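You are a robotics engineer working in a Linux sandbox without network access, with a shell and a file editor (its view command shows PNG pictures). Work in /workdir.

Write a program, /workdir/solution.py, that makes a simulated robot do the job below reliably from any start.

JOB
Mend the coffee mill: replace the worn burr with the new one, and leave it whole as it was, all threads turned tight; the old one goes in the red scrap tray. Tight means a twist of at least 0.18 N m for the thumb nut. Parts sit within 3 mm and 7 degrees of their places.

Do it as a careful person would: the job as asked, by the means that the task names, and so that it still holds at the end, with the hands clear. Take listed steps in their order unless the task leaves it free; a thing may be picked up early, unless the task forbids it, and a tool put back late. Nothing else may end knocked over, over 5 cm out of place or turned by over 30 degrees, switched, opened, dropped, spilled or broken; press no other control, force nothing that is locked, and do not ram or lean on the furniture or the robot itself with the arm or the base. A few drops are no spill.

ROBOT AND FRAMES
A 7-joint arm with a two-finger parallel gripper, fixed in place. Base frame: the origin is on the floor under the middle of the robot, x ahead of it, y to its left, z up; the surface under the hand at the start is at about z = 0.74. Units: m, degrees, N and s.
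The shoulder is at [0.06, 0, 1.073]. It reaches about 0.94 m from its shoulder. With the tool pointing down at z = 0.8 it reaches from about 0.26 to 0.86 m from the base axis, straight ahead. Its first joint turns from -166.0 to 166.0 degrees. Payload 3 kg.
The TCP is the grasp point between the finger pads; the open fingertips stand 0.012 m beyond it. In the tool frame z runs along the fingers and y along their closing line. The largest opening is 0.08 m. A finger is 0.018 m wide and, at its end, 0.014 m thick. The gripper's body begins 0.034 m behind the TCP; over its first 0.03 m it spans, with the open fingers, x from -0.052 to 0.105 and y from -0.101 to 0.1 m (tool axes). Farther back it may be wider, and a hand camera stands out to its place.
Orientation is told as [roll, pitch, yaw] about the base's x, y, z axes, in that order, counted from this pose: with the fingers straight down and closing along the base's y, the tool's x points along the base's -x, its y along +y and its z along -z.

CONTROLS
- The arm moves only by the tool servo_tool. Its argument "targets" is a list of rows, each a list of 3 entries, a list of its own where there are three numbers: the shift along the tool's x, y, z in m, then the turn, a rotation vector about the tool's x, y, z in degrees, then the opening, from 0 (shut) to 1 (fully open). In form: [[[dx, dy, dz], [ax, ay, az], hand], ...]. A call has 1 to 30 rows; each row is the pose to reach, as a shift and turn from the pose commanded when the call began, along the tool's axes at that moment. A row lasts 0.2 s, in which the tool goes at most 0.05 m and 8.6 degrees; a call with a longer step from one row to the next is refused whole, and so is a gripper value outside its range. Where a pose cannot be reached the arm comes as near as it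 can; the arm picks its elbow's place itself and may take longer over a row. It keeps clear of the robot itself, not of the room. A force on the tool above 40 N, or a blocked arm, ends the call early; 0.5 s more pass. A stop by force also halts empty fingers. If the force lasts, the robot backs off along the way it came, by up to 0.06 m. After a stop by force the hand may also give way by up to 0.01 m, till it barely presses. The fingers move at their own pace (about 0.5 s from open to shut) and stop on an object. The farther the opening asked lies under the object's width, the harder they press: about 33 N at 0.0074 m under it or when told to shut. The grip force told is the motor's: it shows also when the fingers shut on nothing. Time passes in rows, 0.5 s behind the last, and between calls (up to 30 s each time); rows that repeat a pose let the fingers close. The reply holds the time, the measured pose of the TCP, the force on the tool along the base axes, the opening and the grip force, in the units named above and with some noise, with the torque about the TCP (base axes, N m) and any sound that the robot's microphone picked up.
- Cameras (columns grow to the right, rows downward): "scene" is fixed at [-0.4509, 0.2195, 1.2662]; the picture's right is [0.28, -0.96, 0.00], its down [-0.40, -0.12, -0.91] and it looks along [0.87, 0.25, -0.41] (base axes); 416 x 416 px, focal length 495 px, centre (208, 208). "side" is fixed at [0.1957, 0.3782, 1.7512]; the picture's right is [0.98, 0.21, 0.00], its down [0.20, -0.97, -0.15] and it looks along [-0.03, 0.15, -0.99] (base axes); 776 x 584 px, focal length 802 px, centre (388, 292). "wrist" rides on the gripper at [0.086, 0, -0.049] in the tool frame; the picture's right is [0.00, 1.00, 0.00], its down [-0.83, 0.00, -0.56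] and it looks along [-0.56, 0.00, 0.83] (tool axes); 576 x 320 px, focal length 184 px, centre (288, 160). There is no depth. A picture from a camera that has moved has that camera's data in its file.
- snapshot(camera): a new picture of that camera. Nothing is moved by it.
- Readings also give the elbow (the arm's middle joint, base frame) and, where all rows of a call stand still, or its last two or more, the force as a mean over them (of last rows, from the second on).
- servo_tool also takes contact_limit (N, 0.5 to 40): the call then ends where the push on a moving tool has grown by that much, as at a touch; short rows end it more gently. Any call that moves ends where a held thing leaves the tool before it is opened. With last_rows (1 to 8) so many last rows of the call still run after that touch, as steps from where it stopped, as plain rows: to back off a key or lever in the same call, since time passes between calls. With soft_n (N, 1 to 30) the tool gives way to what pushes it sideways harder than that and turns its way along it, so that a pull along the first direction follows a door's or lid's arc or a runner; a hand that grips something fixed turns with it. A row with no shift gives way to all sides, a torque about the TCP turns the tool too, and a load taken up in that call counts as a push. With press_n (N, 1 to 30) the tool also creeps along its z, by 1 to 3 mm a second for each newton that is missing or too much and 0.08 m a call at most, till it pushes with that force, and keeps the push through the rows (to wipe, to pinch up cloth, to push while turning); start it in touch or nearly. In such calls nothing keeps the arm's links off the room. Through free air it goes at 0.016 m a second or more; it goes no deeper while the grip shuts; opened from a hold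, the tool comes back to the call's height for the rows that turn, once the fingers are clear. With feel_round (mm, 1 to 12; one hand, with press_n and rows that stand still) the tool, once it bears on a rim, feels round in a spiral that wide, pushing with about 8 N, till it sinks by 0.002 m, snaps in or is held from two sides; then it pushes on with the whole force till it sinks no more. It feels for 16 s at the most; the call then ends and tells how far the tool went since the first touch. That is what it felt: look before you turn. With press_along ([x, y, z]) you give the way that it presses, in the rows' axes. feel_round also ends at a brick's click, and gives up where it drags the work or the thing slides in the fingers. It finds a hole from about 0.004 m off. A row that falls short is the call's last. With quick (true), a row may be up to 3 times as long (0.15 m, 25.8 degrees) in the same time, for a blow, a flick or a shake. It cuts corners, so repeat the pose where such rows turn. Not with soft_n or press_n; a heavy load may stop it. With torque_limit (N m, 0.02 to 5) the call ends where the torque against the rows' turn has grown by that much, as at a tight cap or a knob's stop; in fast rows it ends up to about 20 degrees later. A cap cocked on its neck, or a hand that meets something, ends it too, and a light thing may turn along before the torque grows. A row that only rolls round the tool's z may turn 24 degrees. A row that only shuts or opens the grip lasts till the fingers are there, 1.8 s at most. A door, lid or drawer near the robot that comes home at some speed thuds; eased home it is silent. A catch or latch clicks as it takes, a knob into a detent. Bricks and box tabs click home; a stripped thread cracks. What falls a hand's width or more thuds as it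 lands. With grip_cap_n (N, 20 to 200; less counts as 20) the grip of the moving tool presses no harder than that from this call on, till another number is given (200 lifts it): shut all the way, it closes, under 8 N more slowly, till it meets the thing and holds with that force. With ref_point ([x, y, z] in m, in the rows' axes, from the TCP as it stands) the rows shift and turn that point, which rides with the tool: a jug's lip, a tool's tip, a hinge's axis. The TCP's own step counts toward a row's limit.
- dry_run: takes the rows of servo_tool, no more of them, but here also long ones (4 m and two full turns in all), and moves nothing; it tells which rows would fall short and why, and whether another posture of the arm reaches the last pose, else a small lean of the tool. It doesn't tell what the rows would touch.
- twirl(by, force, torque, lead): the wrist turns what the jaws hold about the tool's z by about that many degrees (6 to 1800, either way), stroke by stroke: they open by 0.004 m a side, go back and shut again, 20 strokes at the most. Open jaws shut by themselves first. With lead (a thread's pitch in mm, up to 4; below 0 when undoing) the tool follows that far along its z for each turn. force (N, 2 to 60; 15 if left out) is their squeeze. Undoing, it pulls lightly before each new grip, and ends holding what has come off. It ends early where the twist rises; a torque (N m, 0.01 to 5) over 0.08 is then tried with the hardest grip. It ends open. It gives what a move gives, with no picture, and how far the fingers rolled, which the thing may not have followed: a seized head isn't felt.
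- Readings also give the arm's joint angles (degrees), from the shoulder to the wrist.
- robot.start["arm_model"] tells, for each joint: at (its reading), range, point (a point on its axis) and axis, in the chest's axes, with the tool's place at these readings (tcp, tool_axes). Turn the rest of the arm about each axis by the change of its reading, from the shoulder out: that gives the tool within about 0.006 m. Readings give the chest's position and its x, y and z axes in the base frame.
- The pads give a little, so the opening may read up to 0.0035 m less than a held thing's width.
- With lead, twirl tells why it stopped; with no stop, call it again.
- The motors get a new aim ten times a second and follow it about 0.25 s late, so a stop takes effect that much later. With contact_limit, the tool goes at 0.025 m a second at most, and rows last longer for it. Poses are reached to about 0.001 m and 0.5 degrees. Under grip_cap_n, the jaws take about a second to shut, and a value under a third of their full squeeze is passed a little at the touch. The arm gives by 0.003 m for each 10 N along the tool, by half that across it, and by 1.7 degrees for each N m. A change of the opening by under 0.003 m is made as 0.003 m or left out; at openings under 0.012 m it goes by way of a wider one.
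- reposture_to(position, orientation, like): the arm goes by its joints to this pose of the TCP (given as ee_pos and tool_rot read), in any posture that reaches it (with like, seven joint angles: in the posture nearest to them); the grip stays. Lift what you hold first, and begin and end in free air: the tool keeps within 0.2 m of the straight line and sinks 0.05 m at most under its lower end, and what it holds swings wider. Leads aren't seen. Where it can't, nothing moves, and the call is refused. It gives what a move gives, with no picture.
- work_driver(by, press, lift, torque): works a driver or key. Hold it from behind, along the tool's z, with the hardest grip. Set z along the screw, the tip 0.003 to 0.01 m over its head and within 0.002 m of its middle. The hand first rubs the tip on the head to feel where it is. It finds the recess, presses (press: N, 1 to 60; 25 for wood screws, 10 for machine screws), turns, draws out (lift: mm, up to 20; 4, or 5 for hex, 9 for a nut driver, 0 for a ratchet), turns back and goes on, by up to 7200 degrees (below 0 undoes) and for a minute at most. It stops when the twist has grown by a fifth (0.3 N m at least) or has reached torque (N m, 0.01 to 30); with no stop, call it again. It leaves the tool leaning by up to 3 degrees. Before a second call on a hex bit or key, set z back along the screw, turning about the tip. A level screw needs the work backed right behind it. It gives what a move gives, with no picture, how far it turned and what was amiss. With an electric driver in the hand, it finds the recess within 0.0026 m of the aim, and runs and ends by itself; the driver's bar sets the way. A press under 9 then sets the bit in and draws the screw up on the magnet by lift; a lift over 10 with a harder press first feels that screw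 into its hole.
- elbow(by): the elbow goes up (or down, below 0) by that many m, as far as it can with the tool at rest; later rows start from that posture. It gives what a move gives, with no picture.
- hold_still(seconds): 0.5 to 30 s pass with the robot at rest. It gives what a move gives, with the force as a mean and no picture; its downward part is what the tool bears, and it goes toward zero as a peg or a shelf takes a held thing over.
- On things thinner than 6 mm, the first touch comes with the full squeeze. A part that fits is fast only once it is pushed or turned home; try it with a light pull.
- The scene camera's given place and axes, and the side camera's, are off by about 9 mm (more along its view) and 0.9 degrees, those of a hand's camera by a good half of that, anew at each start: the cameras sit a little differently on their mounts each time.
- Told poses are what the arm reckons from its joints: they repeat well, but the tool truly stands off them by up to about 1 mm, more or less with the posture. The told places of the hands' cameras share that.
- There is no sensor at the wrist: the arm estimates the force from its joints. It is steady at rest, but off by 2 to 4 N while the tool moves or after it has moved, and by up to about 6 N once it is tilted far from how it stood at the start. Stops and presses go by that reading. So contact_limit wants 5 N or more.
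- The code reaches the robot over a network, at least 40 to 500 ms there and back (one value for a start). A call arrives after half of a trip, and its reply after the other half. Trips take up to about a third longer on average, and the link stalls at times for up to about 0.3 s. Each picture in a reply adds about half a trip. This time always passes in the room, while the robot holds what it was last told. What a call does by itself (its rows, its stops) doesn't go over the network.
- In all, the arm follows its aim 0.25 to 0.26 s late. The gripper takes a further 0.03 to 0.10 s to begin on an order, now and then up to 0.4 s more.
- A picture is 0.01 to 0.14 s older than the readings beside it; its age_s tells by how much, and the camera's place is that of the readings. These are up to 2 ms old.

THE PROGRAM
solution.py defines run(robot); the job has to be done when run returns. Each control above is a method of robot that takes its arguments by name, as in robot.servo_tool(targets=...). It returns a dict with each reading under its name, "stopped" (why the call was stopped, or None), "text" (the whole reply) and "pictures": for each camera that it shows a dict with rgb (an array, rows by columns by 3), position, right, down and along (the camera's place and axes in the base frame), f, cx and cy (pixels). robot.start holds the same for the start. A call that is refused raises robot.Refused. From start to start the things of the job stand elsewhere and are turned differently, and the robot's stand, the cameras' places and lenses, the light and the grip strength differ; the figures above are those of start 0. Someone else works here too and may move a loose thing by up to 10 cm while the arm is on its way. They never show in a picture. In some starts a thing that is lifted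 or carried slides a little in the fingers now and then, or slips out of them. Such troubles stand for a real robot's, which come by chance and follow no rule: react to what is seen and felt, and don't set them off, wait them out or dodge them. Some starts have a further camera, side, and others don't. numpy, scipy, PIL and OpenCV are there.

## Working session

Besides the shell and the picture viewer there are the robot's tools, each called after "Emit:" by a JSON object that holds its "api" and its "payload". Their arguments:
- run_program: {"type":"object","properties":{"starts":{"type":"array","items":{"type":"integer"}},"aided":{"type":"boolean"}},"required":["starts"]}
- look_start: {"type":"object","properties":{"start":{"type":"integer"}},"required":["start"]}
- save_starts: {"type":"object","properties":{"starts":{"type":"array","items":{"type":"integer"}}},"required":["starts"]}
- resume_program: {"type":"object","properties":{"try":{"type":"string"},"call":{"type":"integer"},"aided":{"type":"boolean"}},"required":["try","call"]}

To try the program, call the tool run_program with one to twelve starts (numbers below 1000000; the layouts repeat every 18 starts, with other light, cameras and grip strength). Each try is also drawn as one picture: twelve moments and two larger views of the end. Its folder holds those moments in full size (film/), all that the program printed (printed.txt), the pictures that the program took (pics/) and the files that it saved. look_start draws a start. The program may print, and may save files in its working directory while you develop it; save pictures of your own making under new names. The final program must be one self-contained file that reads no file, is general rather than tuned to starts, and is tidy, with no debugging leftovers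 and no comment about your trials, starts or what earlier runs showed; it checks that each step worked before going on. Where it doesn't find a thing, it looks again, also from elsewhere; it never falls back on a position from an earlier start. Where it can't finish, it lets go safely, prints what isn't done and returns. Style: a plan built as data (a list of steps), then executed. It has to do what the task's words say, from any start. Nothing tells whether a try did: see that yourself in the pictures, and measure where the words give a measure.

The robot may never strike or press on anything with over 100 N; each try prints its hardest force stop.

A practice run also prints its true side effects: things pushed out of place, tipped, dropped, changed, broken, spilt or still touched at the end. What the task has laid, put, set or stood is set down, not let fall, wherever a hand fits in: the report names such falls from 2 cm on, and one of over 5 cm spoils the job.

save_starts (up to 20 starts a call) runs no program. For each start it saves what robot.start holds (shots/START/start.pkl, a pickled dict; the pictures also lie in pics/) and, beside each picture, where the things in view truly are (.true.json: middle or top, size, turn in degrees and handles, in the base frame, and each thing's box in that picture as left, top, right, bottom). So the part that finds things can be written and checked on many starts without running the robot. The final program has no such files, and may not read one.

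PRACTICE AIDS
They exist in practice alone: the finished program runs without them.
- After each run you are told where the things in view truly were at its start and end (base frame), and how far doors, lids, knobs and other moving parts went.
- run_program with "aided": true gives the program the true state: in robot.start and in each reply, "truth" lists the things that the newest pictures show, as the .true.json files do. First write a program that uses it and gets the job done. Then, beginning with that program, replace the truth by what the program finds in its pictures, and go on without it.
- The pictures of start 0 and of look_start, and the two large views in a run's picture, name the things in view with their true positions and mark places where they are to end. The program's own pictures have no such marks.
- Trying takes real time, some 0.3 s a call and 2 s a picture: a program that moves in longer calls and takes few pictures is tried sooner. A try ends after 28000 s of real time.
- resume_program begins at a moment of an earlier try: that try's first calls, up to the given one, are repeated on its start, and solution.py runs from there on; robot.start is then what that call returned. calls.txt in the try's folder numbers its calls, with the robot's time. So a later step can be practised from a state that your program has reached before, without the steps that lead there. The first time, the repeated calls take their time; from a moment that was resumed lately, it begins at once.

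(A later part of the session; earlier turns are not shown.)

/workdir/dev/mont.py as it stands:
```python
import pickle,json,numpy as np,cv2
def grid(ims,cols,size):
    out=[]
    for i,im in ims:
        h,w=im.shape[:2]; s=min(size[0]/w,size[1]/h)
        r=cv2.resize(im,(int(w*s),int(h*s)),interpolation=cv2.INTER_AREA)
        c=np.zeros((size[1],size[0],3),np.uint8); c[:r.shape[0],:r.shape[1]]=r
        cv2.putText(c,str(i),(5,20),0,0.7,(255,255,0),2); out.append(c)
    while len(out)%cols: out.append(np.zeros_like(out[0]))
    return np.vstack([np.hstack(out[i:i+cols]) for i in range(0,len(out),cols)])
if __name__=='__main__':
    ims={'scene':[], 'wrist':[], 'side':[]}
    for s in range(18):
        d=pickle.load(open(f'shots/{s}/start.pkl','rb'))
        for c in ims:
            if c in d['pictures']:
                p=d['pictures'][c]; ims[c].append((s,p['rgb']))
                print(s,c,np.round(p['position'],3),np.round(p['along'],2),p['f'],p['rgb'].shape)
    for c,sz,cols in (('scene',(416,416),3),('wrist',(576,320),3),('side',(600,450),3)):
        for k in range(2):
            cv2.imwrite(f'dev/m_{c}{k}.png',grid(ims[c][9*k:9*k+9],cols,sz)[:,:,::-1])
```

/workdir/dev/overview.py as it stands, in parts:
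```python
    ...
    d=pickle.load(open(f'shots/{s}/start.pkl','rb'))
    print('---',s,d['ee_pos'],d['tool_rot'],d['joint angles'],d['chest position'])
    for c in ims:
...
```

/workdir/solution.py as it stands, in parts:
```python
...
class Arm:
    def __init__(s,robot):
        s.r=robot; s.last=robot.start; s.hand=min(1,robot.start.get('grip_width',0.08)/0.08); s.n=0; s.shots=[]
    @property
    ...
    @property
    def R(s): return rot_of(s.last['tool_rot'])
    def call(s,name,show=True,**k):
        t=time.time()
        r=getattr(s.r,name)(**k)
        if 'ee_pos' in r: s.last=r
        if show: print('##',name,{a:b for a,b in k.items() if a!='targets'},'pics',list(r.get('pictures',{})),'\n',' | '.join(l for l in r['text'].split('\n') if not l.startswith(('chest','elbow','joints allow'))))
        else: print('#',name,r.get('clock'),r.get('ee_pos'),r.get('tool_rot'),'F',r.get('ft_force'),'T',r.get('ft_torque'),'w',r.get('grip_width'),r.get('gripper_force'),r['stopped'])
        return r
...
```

View /workdir/dev/z.png

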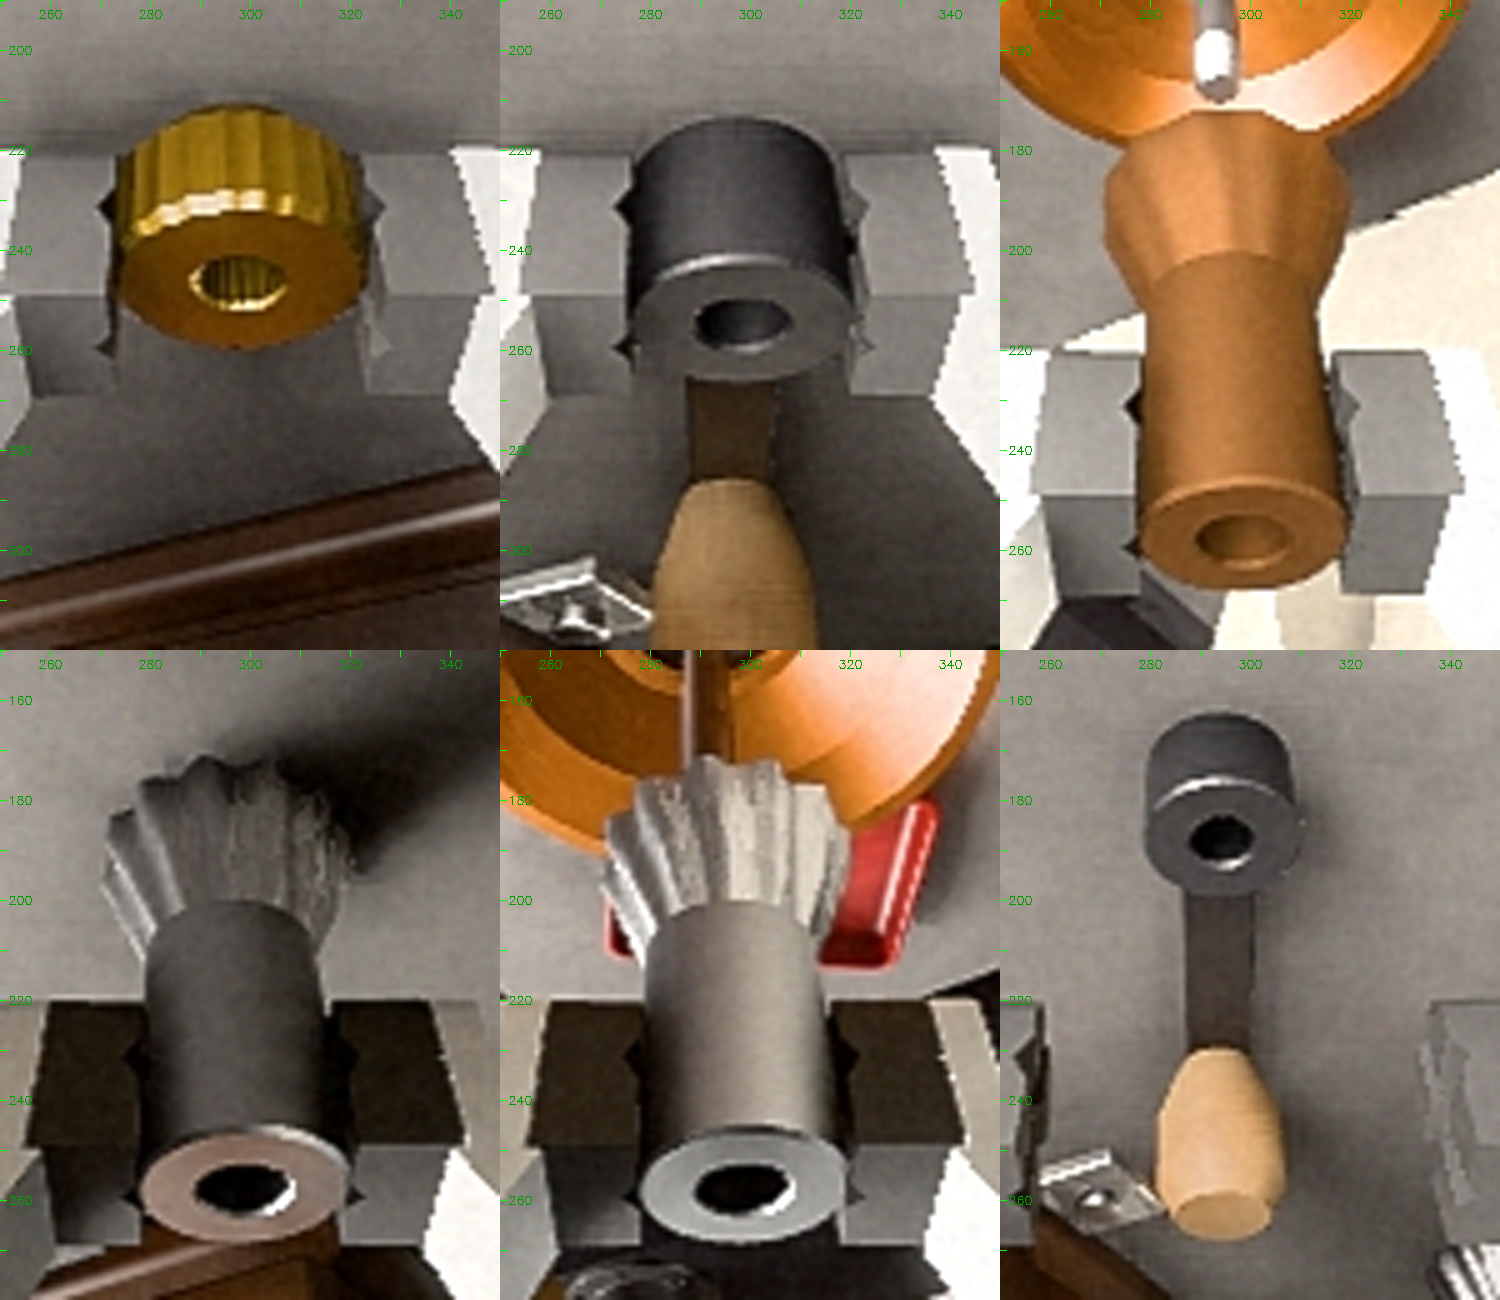

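```bash
mkdir -p /workdir/src; cd /workdir; cat > src/a_head.py <<'E'
"""Replace the burr of a hand coffee mill.

The hand camera finds the mill, the tray and the parts by fitting their outlines to its
pictures.  Every grasp is chosen for reach and clearance, and every step of PLAN checks
its own result.  Lengths are in metres, angles in degrees, poses are 4 x 4 matrices.
"""
from dataclasses import dataclass

import cv2
import numpy as np
from scipy.spatial.transform import Rotation

UP = np.array([0.0, 0.0, 1.0])


class Failed(Exception):
    """A step cannot be finished."""


class Slipped(Exception):
    """The held part has left the fingers."""


# ---------------------------------------------------------------------------- geometry

def pose(position=(0, 0, 0), turn=(0, 0, 0)):
    """The pose with this position and this rotation vector."""
    result = np.eye(4)
    result[:3, :3] = cv2.Rodrigues(np.radians(np.asarray(turn, float)))[0]
    result[:3, 3] = position
    return result


def upright(position, yaw=0.0):
    return pose(position, (0, 0, yaw))


FINGERS_DOWN = pose(turn=(0, 180, 0))


def tool_pose(position, yaw, lean=0.0):
    """The tool pointing down; a positive lean about its closing line lifts the camera."""
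    return upright(position, yaw) @ FINGERS_DOWN @ pose(turn=(0, lean, 0))


def raised(frame, by):
    return pose(UP * by) @ frame


def at_height(frame, z):
    return raised(frame, z - frame[2, 3])


def inverse(frame):
    return np.linalg.inv(frame)


def apply(frame, points):
    return np.asarray(points) @ frame[:3, :3].T + frame[:3, 3]


def turn_of(frame):
    return Rotation.from_matrix(frame[:3, :3]).as_rotvec(degrees=True)


def bearing(vector):
    return np.degrees(np.arctan2(vector[1], vector[0]))


def heading(angle):
    """Level unit vectors at these bearings."""
    angle = np.radians(angle)
    return np.stack([np.cos(angle), np.sin(angle), np.zeros_like(angle)], -1)


def wrap(angle):
    return (angle + 180.0) % 360.0 - 180.0


def tilt_of(frame):
    return np.degrees(np.arccos(np.clip(frame[2, 2], -1, 1)))


def apart(a, b):
    """The level distance between two poses."""
    return np.linalg.norm(a[:2, 3] - b[:2, 3])


def grid(*ranges):
    """All combinations of the given values, one to a row."""
    return np.stack(np.meshgrid(*ranges, indexing="ij"), -1).reshape(-1, len(ranges))


def box_distance(points, low, high):
    outside = np.maximum(np.subtract(low, points), np.subtract(points, high))
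    return np.linalg.norm(np.maximum(outside, 0), axis=-1) + np.minimum(outside.max(-1), 0)


def box_corners(low, high):
    return grid(*zip(low, high))

E
cat > src/b_arm.py <<'E'

# ----------------------------------------------------------------------------- the arm

FULL_OPENING = 0.08
FINGERTIP = 0.012
HAND_BOXES = (((-0.031, -0.103, -0.125), (0.031, 0.103, -0.035)),      # body
              ((-0.053, -0.020, -0.075), (-0.030, 0.020, -0.034)),     # block on its back
              ((0.030, -0.020, -0.095), (0.115, 0.020, -0.036)),       # camera
              ((-0.045, -0.095, -0.165), (0.045, 0.045, -0.105)))      # flange


def finger_boxes(opening):
    half = opening / 2
    boxes = []
    for near, far, thick in ((-0.010, FINGERTIP, 0.016), (-0.036, -0.010, 0.028)):
        boxes.append(((-0.011, half, near), (0.011, half + thick, far)))
        boxes.append(((-0.011, -half - thick, near), (0.011, -half, far)))
    return tuple(boxes)


class Kinematics:
    """The arm's joints, and its links as capsules."""

    def __init__(self, start):
        model = start["arm_model"]
        chest = pose(start["chest position"])
        chest[:3, :3] = np.transpose(start["chest axes"])
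        self.zero = np.array(model["at"])
        self.low, self.high = np.transpose(model["range"])
        self.points = apply(chest, model["point"])
        self.axes = np.array(model["axis"]) @ chest[:3, :3].T
        tool = pose(model["tcp"])
        tool[:3, :3] = Rotation.from_matrix(np.transpose(model["tool_axes"])).as_matrix()
        self.tool = chest @ tool
        self.shoulder = self.points[1]
        self.roll_middle = (self.low[6] + self.high[6]) / 2
        elbow, wrist, head = self.points[3], self.points[5], self.points[6]
        hinge, forearm, side, down = self.axes[3:]
        self.capsules = ((2, self.shoulder, elbow, 0.075),
                         (3, elbow - 0.05 * hinge, elbow + 0.05 * hinge, 0.07),
                         (3, elbow, wrist - 0.2 * forearm, 0.075),
                         (4, wrist - 0.2 * forearm, wrist + 0.085 * side, 0.058),
                         (5, wrist, head, 0.065),
                         (5, head - 0.04 * down, head + 0.09 * down, 0.052))

    def links(self, joints):
        frames, frame = [], np.eye(4)
        for point, axis, angle in zip(self.points, self.axes, joints - self.zero):
            step = pose(turn=axis * angle)
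            step[:3, 3] = point - step[:3, :3] @ point
            frame = frame @ step
            frames.append(frame)
        return np.array(frames)

    def forward(self, joints):
        return self.links(joints)[-1] @ self.tool

    def solve(self, target, seed):
        """Joints that reach the target with the seed's third joint, or None."""
        joints, free = np.array(seed, float), [0, 1, 3, 4, 5, 6]
        for _ in range(30):
            links = self.links(joints)
            tool = links[-1] @ self.tool
            error = np.r_[target[:3, 3] - tool[:3, 3], 0.3 * np.radians(turn_of(target @ inverse(tool)))]
            if np.linalg.norm(error) < 2e-4:
                inside = np.all(joints > self.low + 8) and np.all(joints < self.high - 8)
                return joints if inside and joints[3] > 42 else None
            axes = np.einsum("nij,nj->ni", links[:, :3, :3], self.axes)
            points = np.einsum("nij,nj->ni", links[:, :3, :3], self.points) + links[:, :3, 3]
            jacobian = np.c_[np.cross(axes, tool[:3, 3] - points), 0.3 * axes][free]
            step = np.degrees(np.linalg.solve(jacobian @ jacobian.T + 1e-4 * np.eye(6), jacobian @ error))
            joints[free] += step * min(1, 25 / np.abs(step).max())
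        return None

    def posture(self, target, swing=0.0):
        """Joints for the target with the elbow up and swung sideways by about that much."""
        azimuth = bearing(target[:3, 3] - self.shoulder)
        roll = wrap(azimuth - bearing(target[:3, 1]) + 90 - self.roll_middle) + self.roll_middle
        return self.solve(target, [azimuth - swing / 2, 20, swing, 100, 0, 60, roll])

    def link_clearance(self, joints, cloud):
        links, nearest = self.links(joints), np.inf
        for link, a, b, radius in self.capsules:
            a, b = apply(links[link], [a, b])
            along = np.clip((cloud - a) @ (b - a) / np.sum((b - a) ** 2), 0, 1)
            nearest = min(nearest, np.linalg.norm(cloud - a - along[:, None] * (b - a), axis=1).min() - radius)
        return nearest


def clearance(tool, boxes, cloud):
    """The least distance from boxes that ride with the tool to the points of a cloud."""
    local = apply(inverse(tool), cloud)
    local = local[np.sum(local ** 2, 1) < 0.25 ** 2]
    return min(box_distance(local, *box).min(initial=0.1) for box in boxes)


class Arm:
    """The robot's controls in terms of poses in the base frame."""

    def __init__(self, robot):
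        self.robot = robot
        self.kinematics = Kinematics(robot.start)
        self.reading = robot.start
        self.aim = self.tool
        self.opening = min(self.width, FULL_OPENING)
        self.holding = False

    @property
    def tool(self):
        frame = pose(self.reading["ee_pos"])
        frame[:3, :3] = Rotation.from_euler("xyz", self.reading["tool_rot"], degrees=True).as_matrix()
        return frame @ FINGERS_DOWN

    @property
    def joints(self):
        return np.array(self.reading["joint angles"])

    @property
    def width(self):
        return self.reading["grip_width"]

    @property
    def force(self):
        return np.array(self.reading.get("mean force", self.reading["ft_force"]))

    def _note(self, reply, aim):
        """Takes in a reply, and tells whether the call ran to its end."""
        self.reading = reply
        astray = np.linalg.norm(aim[:3, 3] - self.tool[:3, 3]) > 0.003
        self.aim = self.tool if reply["stopped"] or astray else aim
        if self.holding and self.width < 0.004:
            self.holding = False
            raise Slipped
        return not reply["stopped"]

    def rows(self, rows, **options):
        """Runs rows of (shift, turn, opening), given in the tool's axes."""
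        targets = [[np.asarray(shift, float).tolist(), np.asarray(turn, float).tolist(), opening / FULL_OPENING]
                   for shift, turn, opening in rows]
        self.opening = rows[-1][2]
        return self._note(self.robot.servo_tool(targets=targets, **options), self.aim @ pose(*rows[-1][:2]))

    def line(self, target, step=0.025, **options):
        """Moves straight to the target; False if something stopped the tool on the way."""
        change = inverse(self.aim) @ target
        shift, turn = change[:3, 3], turn_of(change)
        count = int(np.clip(np.ceil(max(np.linalg.norm(shift) / step, np.linalg.norm(turn) / 7)), 1, 29))
        shares = np.minimum(np.arange(1, count + 2) / count, 1)
        return self.rows([(shift * share, turn * share, self.opening) for share in shares], **options)

    def settle(self, target):
        """Goes to a near target and takes out what the joints leave over."""
        self.line(target, step=0.01)
        for _ in range(2):
            miss = target[:3, 3] - self.tool[:3, 3]
            if np.linalg.norm(miss) < 0.0003:
                break
            self.line(pose(miss) @ self.aim)

    def swing(self, target, joints):
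        """Goes by the joints to the target, in the given posture."""
        angles = Rotation.from_matrix((target @ FINGERS_DOWN)[:3, :3]).as_euler("xyz", degrees=True)
        reply = self.robot.reposture_to(position=target[:3, 3].tolist(), orientation=angles.tolist(),
                                        like=joints.tolist())
        return self._note(reply, target)

    def set_fingers(self, opening, **options):
        self.holding = False
        self.rows([((0, 0, 0), (0, 0, 0), opening)] * 2, **options)

E
cat > dev/rec.py <<'E'


# ---- practice only: record all replies
import pickle as _pk, time as _tm
class _Rec:
    def __init__(s, robot):
        s._r = robot; s.start = robot.start; s.Refused = robot.Refused; s.log = [('start', {}, robot.start)]; s.tag = ''
    def __getattr__(s, name):
        f = getattr(s._r, name)
        def call(**k):
            import sys
            fr = sys._getframe(1); st = []
            while fr and len(st) < 7:
                st.append(fr.f_code.co_name); fr = fr.f_back
            try:
                r = f(**k)
            except s.Refused as e:
                s.log.append((name, dict(k, stack=st), {'refused': str(e)})); print('REFUSED', name, e); raise
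            s.log.append((name, dict(k, stack=st), r))
            return r
        return call
_run = run
def run(robot):
    rec = _Rec(robot); t = _tm.time(); c = _tm.process_time()
    try:
        _run(rec)
    finally:
        _pk.dump(rec.log, open('log.pkl', 'wb')); print('real %.0f s, cpu %.0f s' % (_tm.time() - t, _tm.process_time() - c))
E
cat > dev/survey.py <<'E'
def run(robot):
    arm=Arm(robot); K=arm.kinematics
    T={x['name']:x for x in robot.start['truth']}
    c=np.array(T['thumb nut']['centre']); c[2]=0
    rng=np.random.default_rng(int(c[0]*1e5+robot.start['ee_pos'][0]*1e4))
    az=bearing(c-K.shoulder)
    out=heading(az)
    def go(t):
        q=K.posture(t)
        if q is None: print('no IK',t[:3,3]); return False
        arm.swing(t,q); print(np.round(q-arm.joints),np.round((arm.tool-t)[:3,3]*1e3,1),arm.reading['clock']); return True
    go(tool_pose(c+UP*1.10-out*0.08+np.r_[rng.normal(0,.03,2),0],az)); robot.snapshot(camera='wrist')
    c[:2]+=rng.normal(0,.002,2)
    for rel,z in ((-75,.99),(45,.99),(165,.99),(135,.93),(45,.93),(-45,.93)):
        go(tool_pose(c+UP*z,az+rel)); robot.snapshot(camera='wrist')
    arm.set_fingers(0)
    t=tool_pose(c+UP*.918+heading(az-45)*0.0,az-45)
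    arm.line(t); e=[np.round((arm.tool-t)[:3,3]*1e3,1)]
    for i in range(3):
        arm.line(pose(t[:3,3]-arm.tool[:3,3])@arm.aim); e.append(np.round((arm.tool-t)[:3,3]*1e3,1))
    print('settle',*e); f=arm.force
    arm.line(raised(t,-.016),step=.002,contact_limit=6); print('touch',arm.tool[2,3],arm.force-f,arm.reading['stopped'])
    arm.line(raised(t,.03))
E
cat src/a_head.py src/b_arm.py dev/survey.py dev/rec.py > solution.py; python3 - <<'E'
import sys,pickle,time; sys.path.insert(0,'/workdir')
from solution import *
d=pickle.load(open('/workdir/shots/7/start.pkl','rb')); K=Kinematics(d)
print(K.forward(np.array([58.4, 8.0, 26.8, 112.6, -4.3, 60.4, 26.9])))
t=time.time()
for r in (.3,.5,.7,.75,.78,.79):
  for z in (.755,.96,1.1):
    q=K.posture(tool_pose([r+.06,0,z],45)); q2=K.posture(tool_pose([r+.06,0,z],45),50)
    print(r,z,None if q is None else np.round(q),None if q2 is None else np.round(q2))
print(time.time()-t)
print(tool_pose([0,0,0],0,20).round(2))
E
```

```text
[[-4.96979522e-01 -8.67759172e-01  2.32665469e-03  1.19919781e-01]
 [-8.67762282e-01  4.96977329e-01 -1.48201368e-03  5.80163783e-01]
 [ 1.29736332e-04 -2.75551364e-03 -9.99996195e-01  1.05003850e+00]
 [ 0.00000000e+00  0.00000000e+00  0.00000000e+00  1.00000000e+00]]
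0.3 0.755 None [-73.  32.  50. 159. -92.  24.  20.]
0.3 0.96 None None
0.3 1.1 [  0. -48.   0. 156.   0.  72. -45.] None
0.5 0.755 [  0.  29.   0. 135.  -0.  16. -45.] [-57.  48.  50. 129. -68.  38.  -0.]
0.5 0.96 [  0.   1.   0. 135.  -0.  44. -45.] [-50.   1.  50. 135.  -1.  44. -44.]
0.5 1.1 [  0.  -9.   0. 125.   0.  64. -45.] [-54. -15.  50. 125.  13.  66. -55.]
0.7 0.755 [  0.  52.   0.  87.  -0.  40. -45.] [-38.  69.  50.  84. -59.  56. -17.]
0.7 0.96 [  0.  33.   0.  88.   0.  59. -45.] [-38.  44.  50.  87. -36.  66. -26.]
0.7 1.1 [  0.  28.   0.  76.   0.  77. -45.] [-34.  37.  50.  75. -28.  81. -31.]
0.75 0.755 [  0.  62.   0.  69.   0.  49. -45.] [-30.  76.  50.  66. -57.  62. -23.]
0.75 0.96 [  0.  43.   0.  70.   0.  66. -45.] [-30.  55.  50.  68. -41.  74. -28.]
0.75 1.1 [  0.  42.   0.  52.   0.  86. -45.] [-24.  51.  50.  50. -36.  91. -33.]
0.78 0.755 [  0.  70.   0.  53.   0.  57. -45.] [-23.  81.  50.  50. -55.  67. -28.]
0.78 0.96 [  0.  52.   0.  55.   0.  73. -45.] [-24.  62.  50.  53. -43.  80. -31.]
0.78 1.1 None None
0.79 0.755 [  0.  75.   0.  45.   0.  61. -45.] None
0.79 0.96 [  0.  57.   0.  47.   0.  76. -45.] [-20.  66.  50.  45. -45.  83. -32.]
0.79 1.1 None None
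0.3550913333892822
[[-0.94  0.   -0.34  0.  ]
 [ 0.    1.    0.    0.  ]
 [ 0.34  0.   -0.94  0.  ]
 [ 0.    0.    0.    1.  ]]
```

Emit:
{"api": "run_program", "payload": {"starts": [0,1,2,3,4,5,6,8,9,10,11,12], "aided": true}}

```text
start 0: the program ran to its end; ended at 32 s after 21 calls; force stops 0; side effects: none; picture: runs/009_start0/film.png
truly, at the start (base frame, m): new burr middle [0.363, 0.62, 0.762], turned -120.0 degrees; mill crank middle [0.221, 0.574, 0.882], turned -75.0 degrees; thumb nut middle [0.212, 0.608, 0.89], turned -135.0 degrees; worn burr middle [0.212, 0.608, 0.844], turned -135.0 degrees; scrap top [0.085, 0.515, 0.744], turned -53.0 degrees; fermenting jar leaflet middle [0.429, 0.42, 0.873], turned 45.0 degrees
truly, at the end (base frame, m): new burr middle [0.363, 0.62, 0.762], turned -120.0 degrees; mill crank middle [0.221, 0.574, 0.882], turned -75.0 degrees; thumb nut middle [0.212, 0.608, 0.89], turned -135.0 degrees; worn burr middle [0.212, 0.608, 0.844], turned -135.0 degrees; scrap top [0.085, 0.515, 0.744], turned -53.0 degrees; red scrap tray middle [0.085, 0.515, 0.75], turned -53.0 degrees; fermenting jar leaflet middle [0.429, 0.42, 0.873], turned 45.0 degrees
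[ 2.  0. -2. -0. -0.  0.  0.] [-0.7  0.1 -0.3] 2.1
[ 1. -0. -1.  0.  0. -0. -0.] [-0.4 -0.1 -0.2] 5.2
[ 4.  0. -4. -0.  2.  0. -1.] [ 0.  -0.2 -0.2] 9.2
[ 5. -0. -5. -0.  2.  0. -1.] [ 0.  -0.2 -0.2] 13.2
[-1. -0.  1.  0. -1. -0.  0.] [ 0.2  0.2 -0.1] 15.0
[-2. -0.  2.  0. -1. -0.  1.] [-0.3  0.2  0.1] 18.4
[ 1. -0. -2.  0.  1. -0. -1.] [0.2 0.3 0.4] 21.7
settle [ 0.2  0.3 -0.5] [-0.1  0.3  0.8] [ 0.2 -0.8 -0.2] [-0.2  0.3 -0.4]
touch 0.91 [ 0.9 -0.1 -0.6] stopped in row 7: the force on the tool changed by as much as was asked; the commanded pose now lies on the row's line, as far along as the tool got
real 39 s, cpu 0 s

start 1: the program ran to its end; ended at 29 s after 21 calls; force stops 0; side effects: none; picture: runs/009_start1/film.png
truly, at the start (base frame, m): new burr middle [0.348, 0.66, 0.762], turned 91.0 degrees; mill crank middle [0.557, 0.575, 0.882], turned 15.0 degrees; thumb nut middle [0.523, 0.566, 0.89], turned -45.0 degrees; worn burr middle [0.523, 0.566, 0.844], turned -45.0 degrees; scrap top [0.581, 0.413, 0.744], turned 24.0 degrees
truly, at the end (base frame, m): new burr middle [0.348, 0.66, 0.762], turned 91.0 degrees; mill crank middle [0.557, 0.575, 0.882], turned 15.0 degrees; thumb nut middle [0.523, 0.566, 0.89], turned -45.0 degrees; worn burr middle [0.523, 0.566, 0.844], turned -45.0 degrees; scrap top [0.581, 0.413, 0.744], turned 24.0 degrees; red scrap tray middle [0.581, 0.413, 0.75], turned 24.0 degrees; fermenting jar leaflet middle [0.712, 0.782, 0.873], turned 135.0 degrees; tower ring middle [0.191, 0.792, 0.75], turned -45.0 degrees; tower ring middle [0.315, 0.916, 0.75], turned -45.0 degrees
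[-2. -0.  2.  0. -1. -0.  0.] [-0.2  0.3  0.3] 2.7
[-0. -0.  0.  0.  0. -0. -0.] [-0.2 -0.1 -0.1] 5.3
[ 2. -0. -3.  0.  2. -0. -1.] [ 0.  -0.1  0. ] 9.0
[-1.  0.  2. -0. -1.  0.  1.] [-0.2 -0.5  0. ] 12.7
[ 2. -0. -2.  1.  2. -1. -1.] [ 0.9  0.5 -0.2] 14.3
[ 0. -0. -0.  0. -0. -0.  0.] [ 0.4  0.  -0.2] 17.3
[ 0. -0. -0.  0.  0.  0. -0.] [-0.2  0.3 -0.1] 20.2
settle [ 0.   0.2 -0.1] [-0.1  0.1  0. ] [-0.1  0.1 -0.1] [ 0.3 -0.7 -0.3]
touch 0.9113 [ 0.6 -2.  -0.9] stopped in row 7: the force on the tool changed by as much as was asked; the commanded pose now lies on the row's line, as far along as the tool got
real 39 s, cpu 0 s

start 2: the program ran to its end; ended at 31 s after 21 calls; force stops 0; side effects: none; picture: runs/009_start2/film.png
truly, at the start (base frame, m): new burr middle [0.542, 0.48, 0.762], turned 87.0 degrees; mill crank middle [0.415, 0.504, 0.882], turned 15.0 degrees; thumb nut middle [0.382, 0.495, 0.89], turned -45.0 degrees; worn burr middle [0.382, 0.495, 0.844], turned -45.0 degrees; scrap top [0.444, 0.337, 0.744], turned 11.0 degrees; red scrap tray middle [0.444, 0.337, 0.75], turned 11.0 degrees
truly, at the end (base frame, m): new burr middle [0.542, 0.48, 0.762], turned 87.0 degrees; mill crank middle [0.415, 0.504, 0.882], turned 15.0 degrees; thumb nut middle [0.382, 0.495, 0.89], turned -45.0 degrees; worn burr middle [0.382, 0.495, 0.844], turned -45.0 degrees; scrap top [0.444, 0.337, 0.744], turned 11.0 degrees; red scrap tray middle [0.444, 0.337, 0.75], turned 11.0 degrees; fermenting jar leaflet middle [0.57, 0.712, 0.873], turned 135.0 degrees
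[-1. -0.  0.  0.  0. -0. -0.] [-0.6  0.1 -0.3] 2.1
[-0. -0.  0.  0. -0. -0.  0.] [ 0.3  0.3 -0.3] 4.9
[ 4. -0. -4.  0.  1. -0. -1.] [-0.  -0.1  0. ] 8.8
[ 2.  0. -2. -0.  1.  0. -0.] [-0.2 -0.2  0.1] 12.8
[ 0. -0. -0.  0.  0. -0. -0.] [ 0.5 -0.   0. ] 14.6
[ 1.  0. -1.  0.  0.  0. -0.] [-0.6  0.1  0.2] 17.8
[-2.  0.  2.  0. -1. -0.  1.] [-0.5 -0.   0.3] 21.1
settle [-0.4 -0.  -0.1] [ 0.5 -0.3 -0.1] [-0.3  0.1  0. ] [-0.3  0.1  0. ]
touch 0.91 [-0.9  1.4  1.3] stopped in row 7: the force on the tool changed by as much as was asked; the commanded pose now lies on the row's line, as far along as the tool got
real 34 s, cpu 0 s

start 3: the program ran to its end; ended at 30 s after 21 calls; force stops 0; side effects: none; picture: runs/009_start3/film.png
truly, at the start (base frame, m): new burr middle [0.554, -0.684, 0.762], turned -97.0 degrees; mill crank middle [0.575, -0.557, 0.882], turned -75.0 degrees; thumb nut middle [0.566, -0.523, 0.89], turned -135.0 degrees; worn burr middle [0.566, -0.523, 0.844], turned -135.0 degrees; scrap top [0.407, -0.519, 0.744], turned -47.0 degrees
truly, at the end (base frame, m): new burr middle [0.554, -0.684, 0.762], turned -97.0 degrees; mill crank middle [0.575, -0.557, 0.882], turned -75.0 degrees; thumb nut middle [0.566, -0.523, 0.89], turned -135.0 degrees; worn burr middle [0.566, -0.523, 0.844], turned -135.0 degrees; scrap top [0.407, -0.519, 0.744], turned -47.0 degrees; red scrap tray middle [0.407, -0.519, 0.75], turned -47.0 degrees; fermenting jar leaflet middle [0.782, -0.711, 0.873], turned 45.0 degrees; tower ring middle [0.792, -0.191, 0.75], turned -135.0 degrees
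[-1. -0.  0.  0.  0. -0. -0.] [-0.3  0.3 -0.3] 2.4
[-1.  0.  1. -0. -1.  0.  0.] [0.3 0.1 0.1] 5.2
[ 1. -0. -2.  0.  1. -1. -1.] [0.5 0.2 0.3] 8.9
[-0. -0.  0. -0. -0.  0. -0.] [ 0.1  0.  -0.1] 12.7
[ 0.  0. -0. -0.  0.  0. -0.] [-0.4  0.1  0.1] 14.6
[-1.  0.  2. -0. -1.  0.  0.] [ 0.  -0.1 -0.1] 17.7
[-2.  0.  2. -0. -2.  0.  1.] [-0.3  0.5  0.1] 20.7
settle [0.  0.4 0.7] [ 0.  -0.9 -0.8] [-0.1  0.3  0.3] [-0.1  0.3  0.2]
touch 0.9101 [0.6 0.7 0.2] stopped in row 7: the force on the tool changed by as much as was asked; the commanded pose now lies on the row's line, as far along as the tool got
real 36 s, cpu 0 s

start 4: the program ran to its end; ended at 29 s after 21 calls; force stops 0; side effects: none; picture: runs/009_start4/film.png
truly, at the start (base frame, m): new burr middle [0.215, 0.482, 0.762], turned -161.0 degrees; mill crank middle [0.415, 0.504, 0.882], turned 15.0 degrees; thumb nut middle [0.382, 0.495, 0.89], turned -45.0 degrees; worn burr middle [0.382, 0.495, 0.844], turned -45.0 degrees; scrap top [0.389, 0.358, 0.744], turned 46.0 degrees; red scrap tray middle [0.389, 0.358, 0.75], turned 46.0 degrees
truly, at the end (base frame, m): new burr middle [0.215, 0.482, 0.762], turned -161.0 degrees; mill crank middle [0.415, 0.504, 0.882], turned 15.0 degrees; thumb nut middle [0.382, 0.495, 0.89], turned -45.0 degrees; worn burr middle [0.382, 0.495, 0.844], turned -45.0 degrees; scrap top [0.389, 0.358, 0.744], turned 46.0 degrees; red scrap tray middle [0.389, 0.358, 0.75], turned 46.0 degrees; fermenting jar leaflet middle [0.57, 0.712, 0.873], turned 135.0 degrees; tower ring middle [0.049, 0.721, 0.75], turned -45.0 degrees
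[ 3. -0. -2.  0. -1. -0.  1.] [-0.3  0.3 -0.2] 1.7
[ 1. -0. -1.  0.  0. -0. -0.] [0.4 0.2 0.2] 4.6
[ 4. -0. -4.  0.  1. -0. -1.] [-0.   0.4  0. ] 8.4
[ 5.  0. -5. -0.  1.  0. -1.] [-0.1 -0.1  0. ] 12.1
[ 2. -0. -2.  0.  1. -0. -1.] [-0.   0.1 -0.1] 13.8
[ 2.  0. -2. -0.  1.  0. -1.] [ 0.2 -0.3  0.2] 16.9
[-1.  0.  1. -0. -1.  0.  0.] [ 0.4 -0.2  0.1] 19.9
settle [ 0.3  0.1 -0.3] [ 0.3  0.1 -0.2] [-0.5 -0.9  0.7] [ 0.3 -0.2 -0.3]
touch 0.9103 [-0.5  0.3  2.4] stopped in row 7: the force on the tool changed by as much as was asked; the commanded pose now lies on the row's line, as far along as the tool got
real 32 s, cpu 0 s

start 5: the program ran to its end; ended at 33 s after 21 calls; force stops 0; side effects: none; picture: runs/009_start5/film.png
truly, at the start (base frame, m): new burr middle [0.828, -0.391, 0.762], turned 147.0 degrees; mill crank middle [0.681, -0.451, 0.882], turned -75.0 degrees; thumb nut middle [0.672, -0.417, 0.89], turned -135.0 degrees; worn burr middle [0.672, -0.417, 0.844], turned -135.0 degrees; scrap top [0.512, -0.435, 0.744], turned -50.0 degrees
truly, at the end (base frame, m): new burr middle [0.828, -0.391, 0.762], turned 147.0 degrees; mill crank middle [0.681, -0.451, 0.882], turned -75.0 degrees; thumb nut middle [0.672, -0.417, 0.89], turned -135.0 degrees; worn burr middle [0.672, -0.417, 0.844], turned -135.0 degrees; scrap top [0.512, -0.435, 0.744], turned -50.0 degrees; red scrap tray middle [0.512, -0.435, 0.75], turned -50.0 degrees; fermenting jar leaflet middle [0.888, -0.605, 0.873], turned 45.0 degrees; tower ring middle [0.898, -0.085, 0.75], turned -135.0 degrees
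[-2. -0.  2.  0. -1. -0.  0.] [ 0.  -0.2 -0.4] 2.7
[-1. -0.  1.  0. -1.  0.  0.] [ 0.4 -0.1  0. ] 5.7
[ 0. -0. -0.  0.  0. -0. -0.] [ 0.3 -0.  -0.1] 9.8
[ 2.  0. -2. -0.  2.  0. -1.] [ 0.5 -0.5  0. ] 14.0
[ 0. -0. -0.  0.  0. -0. -0.] [ 0.1  0.1 -0.4] 16.0
[-0. -0.  0.  0. -0. -0.  0.] [-0.1 -0.  -0.2] 19.4
[-1.  0.  1. -0. -1.  0.  0.] [-0.3 -0.2  0.1] 22.8
settle [ 0.1 -0.   0.1] [-0.  -0.  -0.1] [-0.  -0.  -0.1] [-0.  -0.  -0.1]
touch 0.9105 [-0.1 -0.1  2.2] stopped in row 8: the force on the tool changed by as much as was asked; the commanded pose now lies on the row's line, as far along as the tool got
real 42 s, cpu 0 s

start 6: the program ran to its end; ended at 34 s after 21 calls; force stops 0; side effects: none; picture: runs/009_start6/film.png
truly, at the start (base frame, m): new burr middle [0.225, 0.574, 0.762], turned 106.0 degrees; mill crank middle [0.416, 0.575, 0.882], turned 15.0 degrees; thumb nut middle [0.382, 0.566, 0.89], turned -45.0 degrees; worn burr middle [0.382, 0.566, 0.844], turned -45.0 degrees; scrap top [0.401, 0.427, 0.744], turned 54.0 degrees; red scrap tray middle [0.401, 0.427, 0.75], turned 54.0 degrees
truly, at the end (base frame, m): new burr middle [0.225, 0.574, 0.762], turned 106.0 degrees; mill crank middle [0.416, 0.575, 0.882], turned 15.0 degrees; thumb nut middle [0.382, 0.566, 0.89], turned -45.0 degrees; worn burr middle [0.382, 0.566, 0.844], turned -45.0 degrees; scrap top [0.401, 0.427, 0.744], turned 54.0 degrees; red scrap tray middle [0.401, 0.427, 0.75], turned 54.0 degrees; fermenting jar leaflet middle [0.57, 0.782, 0.873], turned 135.0 degrees; tower ring middle [0.05, 0.792, 0.75], turned -45.0 degrees
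[ 14.  -0. -14.   0.   1.  -0.  -0.] [-0.3  0.4 -0.3] 1.7
[ 1. -0. -1.  0.  0. -0. -0.] [-0.1  0.3  0.2] 5.1
[ 2.  0. -2.  0.  1. -0. -1.] [ 0.2 -0.2  0.2] 9.4
[-0.  0.  0. -0.  0.  0. -0.] [-0.2 -0.  -0.1] 13.8
[-3. -0.  3.  0. -2. -0.  1.] [-0.   0.5 -0.2] 16.0
[ 1. -0. -1.  0.  1.  0. -0.] [0.1 0.3 0. ] 19.8
[-1.  0.  1. -0. -0.  0.  0.] [ 0.3 -0.  -0.1] 23.4
settle [ 0.4  0.3 -0.1] [-0.1 -0.7  0.2] [-0.9  0.7  0. ] [ 0.9 -0.1 -0.1]
touch 0.9104 [-1.5 -0.6  1.8] stopped in row 7: the force on the tool changed by as much as was asked; the commanded pose now lies on the row's line, as far along as the tool got
real 43 s, cpu 0 s

start 8: the program ran to its end; ended at 33 s after 21 calls; force stops 0; side effects: none; picture: runs/009_start8/film.png
truly, at the start (base frame, m): new burr middle [0.369, 0.341, 0.762], turned -178.0 degrees; mill crank middle [0.451, 0.469, 0.882], turned 15.0 degrees; thumb nut middle [0.417, 0.46, 0.89], turned -45.0 degrees; worn burr middle [0.417, 0.46, 0.844], turned -45.0 degrees; scrap top [0.494, 0.303, 0.744], turned 35.0 degrees
truly, at the end (base frame, m): new burr middle [0.369, 0.341, 0.762], turned -178.0 degrees; mill crank middle [0.451, 0.469, 0.882], turned 15.0 degrees; thumb nut middle [0.417, 0.46, 0.89], turned -45.0 degrees; worn burr middle [0.417, 0.46, 0.844], turned -45.0 degrees; scrap top [0.494, 0.303, 0.744], turned 35.0 degrees; red scrap tray middle [0.494, 0.303, 0.75], turned 35.0 degrees; fermenting jar leaflet middle [0.605, 0.676, 0.873], turned 135.0 degrees; tower ring middle [0.085, 0.686, 0.75], turned -45.0 degrees
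[ 1.  0. -1. -0.  0.  0.  0.] [ 0.  -0.4  0.1] 2.6
[ 2. -0. -2. -0.  1. -0. -0.] [-0.5 -0.1 -0.3] 5.7
[ 4. -0. -5.  0.  1. -0. -1.] [-0.4 -0.2 -0.1] 9.8
[ 2.  0. -2. -0.  1.  0. -1.] [-0.2 -0.3  0.2] 13.9
[ 0.  0. -0. -0.  1.  0. -1.] [-0.1 -0.3  0. ] 15.9
[-0. -0.  0.  0. -0. -0.  0.] [0.3 0.6 0.2] 19.4
[ 0. -0. -0.  0.  0. -0.  0.] [ 0.3  0.5 -0.2] 22.8
settle [ 0.3 -0.1  0.2] [ 0.2 -0.   0.2] [-0.8 -0.4 -1. ] [0.  0.8 0.1]
touch 0.9106 [-0.8  1.6  0.5] stopped in row 8: the force on the tool changed by as much as was asked; the commanded pose now lies on the row's line, as far along as the tool got
real 37 s, cpu 0 s

start 9: the program ran to its end; ended at 30 s after 21 calls; force stops 0; side effects: none; picture: runs/009_start9/film.png
truly, at the start (base frame, m): new burr middle [0.398, 0.639, 0.762], turned 71.0 degrees; mill crank middle [0.486, 0.504, 0.882], turned 15.0 degrees; thumb nut middle [0.453, 0.495, 0.89], turned -45.0 degrees; worn burr middle [0.453, 0.495, 0.844], turned -45.0 degrees; scrap top [0.593, 0.382, 0.744], turned 34.0 degrees
truly, at the end (base frame, m): new burr middle [0.398, 0.639, 0.762], turned 71.0 degrees; mill crank middle [0.486, 0.504, 0.882], turned 15.0 degrees; thumb nut middle [0.453, 0.495, 0.89], turned -45.0 degrees; worn burr middle [0.453, 0.495, 0.844], turned -45.0 degrees; scrap top [0.593, 0.382, 0.744], turned 34.0 degrees; red scrap tray middle [0.593, 0.382, 0.75], turned 34.0 degrees; fermenting jar leaflet middle [0.641, 0.712, 0.873], turned 135.0 degrees; tower ring middle [0.12, 0.721, 0.75], turned -45.0 degrees
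[ 6. -0. -6.  0.  1. -0. -1.] [-0.1  0.2  0.2] 2.3
[-1. -0.  1.  0. -1. -0.  0.] [-0.1  0.1 -0.6] 5.2
[ 3.  0. -3. -0.  1.  0. -1.] [0.3 0.4 0.5] 9.0
[ 3. -0. -4. -0.  1.  0. -1.] [0.3 0.1 0. ] 12.9
[ 0. -0. -0.  0.  0. -0. -0.] [ 0.2 -0.6 -0.2] 14.6
[ 0. -0. -0.  0. -0. -0.  0.] [ 0.  -0.   0.3] 17.8
[-1.  0.  1. -0. -1.  0.  0.] [-0.3  0.3  0.2] 21.0
settle [-0.4  0.2  0.2] [ 0.4 -0.1  0.2] [-0.6  0.4 -0.9] [ 0.4 -0.3  0.3]
touch 0.9104 [ 0.2 -0.3  1.8] stopped in row 7: the force on the tool changed by as much as was asked; the commanded pose now lies on the row's line, as far along as the tool got
real 39 s, cpu 0 s

start 10: the program ran to its end; ended at 30 s after 21 calls; force stops 0; side effects: none; picture: runs/009_start10/film.png
truly, at the start (base frame, m): new burr middle [0.611, 0.309, 0.762], turned -77.0 degrees; mill crank middle [0.612, 0.4, 0.882], turned -120.0 degrees; thumb nut middle [0.63, 0.43, 0.89], turned -180.0 degrees; worn burr middle [0.63, 0.43, 0.844], turned 180.0 degrees; scrap top [0.48, 0.515, 0.744], turned 91.0 degrees; rubber seal middle [0.595, -0.205, 0.758], turned 180.0 degrees; fermenting jar leaflet middle [0.65, 0.144, 0.873], turned 0.0 degrees; seal rest middle [0.595, -0.205, 0.748], turned -180.0 degrees
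truly, at the end (base frame, m): new burr middle [0.611, 0.309, 0.762], turned -77.0 degrees; mill crank middle [0.612, 0.4, 0.882], turned -120.0 degrees; thumb nut middle [0.63, 0.43, 0.89], turned 180.0 degrees; worn burr middle [0.63, 0.43, 0.844], turned -180.0 degrees; scrap top [0.48, 0.515, 0.744], turned 91.0 degrees; red scrap tray middle [0.48, 0.515, 0.75], turned 91.0 degrees; fermenting jar leaflet middle [0.65, 0.144, 0.873], turned 0.0 degrees; tower ring middle [1.025, 0.505, 0.75], turned -180.0 degrees
[-0. -0.  0. -0.  0.  0. -0.] [0.1 0.8 0.1] 2.3
[-0. -0.  0.  1. -0. -1.  0.] [ 0.3  0.4 -0.2] 5.1
[ 2. -0. -2.  0.  1. -0. -0.] [ 0.  -0.4  0.3] 9.0
[ 2. -0. -3.  0.  2.  0. -1.] [ 0.   0.3 -0.1] 12.8
[-1. -0.  1.  0. -1. -0.  0.] [ 0.2 -0.1 -0.4] 14.6
[ 1. -0. -1. -0.  1. -0. -1.] [-0.5 -0.1 -0.7] 17.7
[-1.  0.  1. -0. -1.  0.  0.] [-0.4  0.1 -0.4] 20.9
settle [-0.3  0.   0.2] [-0.3  0.   0.2] [ 0.8  0.1 -0.8] [ 0.  -0.3  0.1]
touch 0.91 [-0.9 -0.6  1.1] stopped in row 8: the force on the tool changed by as much as was asked; the commanded pose now lies on the row's line, as far along as the tool got
real 37 s, cpu 0 s

start 11: the program ran to its end; ended at 28 s after 21 calls; force stops 0; side effects: none; picture: runs/009_start11/film.png
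truly, at the start (base frame, m): new burr middle [0.602, 0.192, 0.762], turned -90.0 degrees; mill crank middle [0.645, 0.291, 0.882], turned -75.0 degrees; thumb nut middle [0.636, 0.325, 0.89], turned -135.0 degrees; worn burr middle [0.636, 0.325, 0.844], turned -135.0 degrees; scrap top [0.491, 0.331, 0.744], turned -48.0 degrees
truly, at the end (base frame, m): new burr middle [0.602, 0.192, 0.762], turned -90.0 degrees; mill crank middle [0.645, 0.291, 0.882], turned -75.0 degrees; thumb nut middle [0.636, 0.325, 0.89], turned -135.0 degrees; worn burr middle [0.636, 0.325, 0.844], turned -135.0 degrees; scrap top [0.491, 0.331, 0.744], turned -48.0 degrees; red scrap tray middle [0.491, 0.331, 0.75], turned -48.0 degrees; fermenting jar leaflet middle [0.853, 0.137, 0.873], turned 45.0 degrees; tower ring middle [0.863, 0.657, 0.75], turned -135.0 degrees
[ 1. -0. -2.  0.  0. -0. -0.] [-0.5  1.1  0.1] 1.7
[-1.  0.  1.  0. -0. -0. -0.] [-0.   0.1  0.2] 4.4
[ 1. -0. -1.  0.  0. -0. -0.] [ 0.3 -0.   0.2] 8.2
[ 3.  0. -3. -0.  2.  0. -1.] [-0.  -0.   0.2] 12.0
[-0. -0.  0.  0. -1. -0.  0.] [ 0.2  0.3 -0.1] 13.6
[ 1.  0. -1. -0.  0. -0. -0.] [ 0.2 -0.2  0.1] 16.7
[-0.  0.  0. -0.  0.  0. -0.] [-0.   0.3  0.1] 19.8
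settle [-0.   0.2  0.1] [-0.   0.2  0.2] [-0.   0.2  0.1] [ 0.5 -0.9 -1. ]
touch 0.9104 [-0.5 -0.9  1.1] stopped in row 6: the force on the tool changed by as much as was asked; the commanded pose now lies on the row's line, as far along as the tool got
real 38 s, cpu 0 s

start 12: the program ran to its end; ended at 28 s after 21 calls; force stops 0; side effects: none; picture: runs/009_start12/film.png
truly, at the start (base frame, m): new burr middle [0.758, -0.088, 0.762], turned -154.0 degrees; mill crank middle [0.7, 0.012, 0.882], turned -30.0 degrees; thumb nut middle [0.67, 0.03, 0.89], turned -90.0 degrees; worn burr middle [0.67, 0.03, 0.844], turned -90.0 degrees; scrap top [0.656, -0.134, 0.744], turned -2.0 degrees; red scrap tray middle [0.656, -0.134, 0.75], turned -2.0 degrees
truly, at the end (base frame, m): new burr middle [0.758, -0.088, 0.762], turned -154.0 degrees; mill crank middle [0.7, 0.012, 0.882], turned -30.0 degrees; thumb nut middle [0.67, 0.03, 0.89], turned -90.0 degrees; worn burr middle [0.67, 0.03, 0.844], turned -90.0 degrees; scrap top [0.656, -0.134, 0.744], turned -2.0 degrees; red scrap tray middle [0.656, -0.134, 0.75], turned -2.0 degrees; fermenting jar leaflet middle [0.956, 0.05, 0.873], turned 90.0 degrees; tower ring middle [0.595, 0.425, 0.75], turned -90.0 degrees
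[-2. -0.  2.  0.  0. -0. -0.] [ 0.4  0.2 -0.3] 1.1
[-3. -0.  3.  0. -1. -0.  0.] [ 0.5 -0.   0. ] 3.9
[ 2.  0. -2. -0.  1.  0. -0.] [ 0.   0.1 -0.2] 7.6
[ 4. -0. -4.  0.  1. -0. -1.] [ 0.4 -0.3  0. ] 11.3
[ 0.  0. -1. -0.  1.  0. -0.] [-0.3  0.4  0.1] 12.9
[-0. -0.  0.  0.  0. -0. -0.] [0.2 0.7 0.4] 16.0
[-1.  0.  1.  0. -1. -0.  0.] [ 0.4 -0.2  0.4] 19.0
settle [-0.1 -0.2 -0.4] [-0.1 -0.3 -0.2] [0.1 0.5 0.7] [-0.1 -0.2 -0.2]
touch 0.9106 [0.8 0.6 0.5] stopped in row 7: the force on the tool changed by as much as was asked; the commanded pose now lies on the row's line, as far along as the tool got
real 33 s, cpu 0 s
```

```bash
cd /workdir; ls runs; grep -h -E "settle|touch|real|REFUS|no IK" runs/0{09,1?,20}_*/printed.txt | cut -c1-130
```

```text
002_start7
003_start7
004_start7
005_start7
006_start7
007_start7
008_start7
009_start0
009_start1
009_start10
009_start11
009_start12
009_start2
009_start3
009_start4
009_start5
009_start6
009_start8
009_start9
settle [ 0.2  0.3 -0.5] [-0.1  0.3  0.8] [ 0.2 -0.8 -0.2] [-0.2  0.3 -0.4]
touch 0.91 [ 0.9 -0.1 -0.6] stopped in row 7: the force on the tool changed by as much as was asked; the commanded pose now lies o
real 39 s, cpu 0 s
settle [ 0.   0.2 -0.1] [-0.1  0.1  0. ] [-0.1  0.1 -0.1] [ 0.3 -0.7 -0.3]
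touch 0.9113 [ 0.6 -2.  -0.9] stopped in row 7: the force on the tool changed by as much as was asked; the commanded pose now lies
real 39 s, cpu 0 s
settle [-0.3  0.   0.2] [-0.3  0.   0.2] [ 0.8  0.1 -0.8] [ 0.  -0.3  0.1]
touch 0.91 [-0.9 -0.6  1.1] stopped in row 8: the force on the tool changed by as much as was asked; the commanded pose now lies o
real 37 s, cpu 0 s
settle [-0.   0.2  0.1] [-0.   0.2  0.2] [-0.   0.2  0.1] [ 0.5 -0.9 -1. ]
touch 0.9104 [-0.5 -0.9  1.1] stopped in row 6: the force on the tool changed by as much as was asked; the commanded pose now lies
real 38 s, cpu 0 s
settle [-0.1 -0.2 -0.4] [-0.1 -0.3 -0.2] [0.1 0.5 0.7] [-0.1 -0.2 -0.2]
touch 0.9106 [0.8 0.6 0.5] stopped in row 7: the force on the tool changed by as much as was asked; the commanded pose now lies on
real 33 s, cpu 0 s
settle [-0.4 -0.  -0.1] [ 0.5 -0.3 -0.1] [-0.3  0.1  0. ] [-0.3  0.1  0. ]
touch 0.91 [-0.9  1.4  1.3] stopped in row 7: the force on the tool changed by as much as was asked; the commanded pose now lies o
real 34 s, cpu 0 s
settle [0.  0.4 0.7] [ 0.  -0.9 -0.8] [-0.1  0.3  0.3] [-0.1  0.3  0.2]
touch 0.9101 [0.6 0.7 0.2] stopped in row 7: the force on the tool changed by as much as was asked; the commanded pose now lies on
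real 36 s, cpu 0 s
settle [ 0.3  0.1 -0.3] [ 0.3  0.1 -0.2] [-0.5 -0.9  0.7] [ 0.3 -0.2 -0.3]
touch 0.9103 [-0.5  0.3  2.4] stopped in row 7: the force on the tool changed by as much as was asked; the commanded pose now lies
real 32 s, cpu 0 s
settle [ 0.1 -0.   0.1] [-0.  -0.  -0.1] [-0.  -0.  -0.1] [-0.  -0.  -0.1]
touch 0.9105 [-0.1 -0.1  2.2] stopped in row 8: the force on the tool changed by as much as was asked; the commanded pose now lies
real 42 s, cpu 0 s
settle [ 0.4  0.3 -0.1] [-0.1 -0.7  0.2] [-0.9  0.7  0. ] [ 0.9 -0.1 -0.1]
touch 0.9104 [-1.5 -0.6  1.8] stopped in row 7: the force on the tool changed by as much as was asked; the commanded pose now lies
real 43 s, cpu 0 s
settle [ 0.3 -0.1  0.2] [ 0.2 -0.   0.2] [-0.8 -0.4 -1. ] [0.  0.8 0.1]
touch 0.9106 [-0.8  1.6  0.5] stopped in row 8: the force on the tool changed by as much as was asked; the commanded pose now lies
real 37 s, cpu 0 s
settle [-0.4  0.2  0.2] [ 0.4 -0.1  0.2] [-0.6  0.4 -0.9] [ 0.4 -0.3  0.3]
touch 0.9104 [ 0.2 -0.3  1.8] stopped in row 7: the force on the tool changed by as much as was asked; the commanded pose now lies
real 39 s, cpu 0 sgrep: runs/01?_*/printed.txt: No such file or directory
grep: runs/020_*/printed.txt: No such file or directory
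```

```bash
cd /workdir; cat > dev/logs.py <<'E'
import pickle,glob,sys,numpy as np,cv2
sys.path.insert(0,'/workdir/dev'); sys.path.insert(0,'/workdir')
from mont import grid as montage
def load(d): return pickle.load(open(f'/workdir/runs/{d}/log.pkl','rb'))
def snaps(log,cam='wrist'):
    """(picture, last reading, truth, stack, call number)"""
    out=[]; last=log[0][2]
    for i,(n,k,r) in enumerate(log):
        if 'ee_pos' in r: last=r
        if n=='snapshot' and cam in r.get('pictures',{}):
            out.append((r['pictures'][cam],last,{x['name']:x for x in r.get('truth',[])},k['stack'],i))
    return out
def save(ims,cols,size,name='z'):
    cv2.imwrite(f'/workdir/dev/{name}.png',montage(ims,cols,size)[:,:,::-1])
E
python3 - <<'E'
import sys; sys.path.insert(0,'dev')
from logs import *
ims=[]
for j,s in enumerate((0,1,3,4,5,8,9,10,12)):
    S=snaps(load(f'009_start{s}'))
    ims+= [(f'{s}.{i}',S[i][0]['rgb']) for i in (0,1+j%3,4+j%3)]
save(ims[:18],3,(576,320))
E
```

```text
(no output)
```

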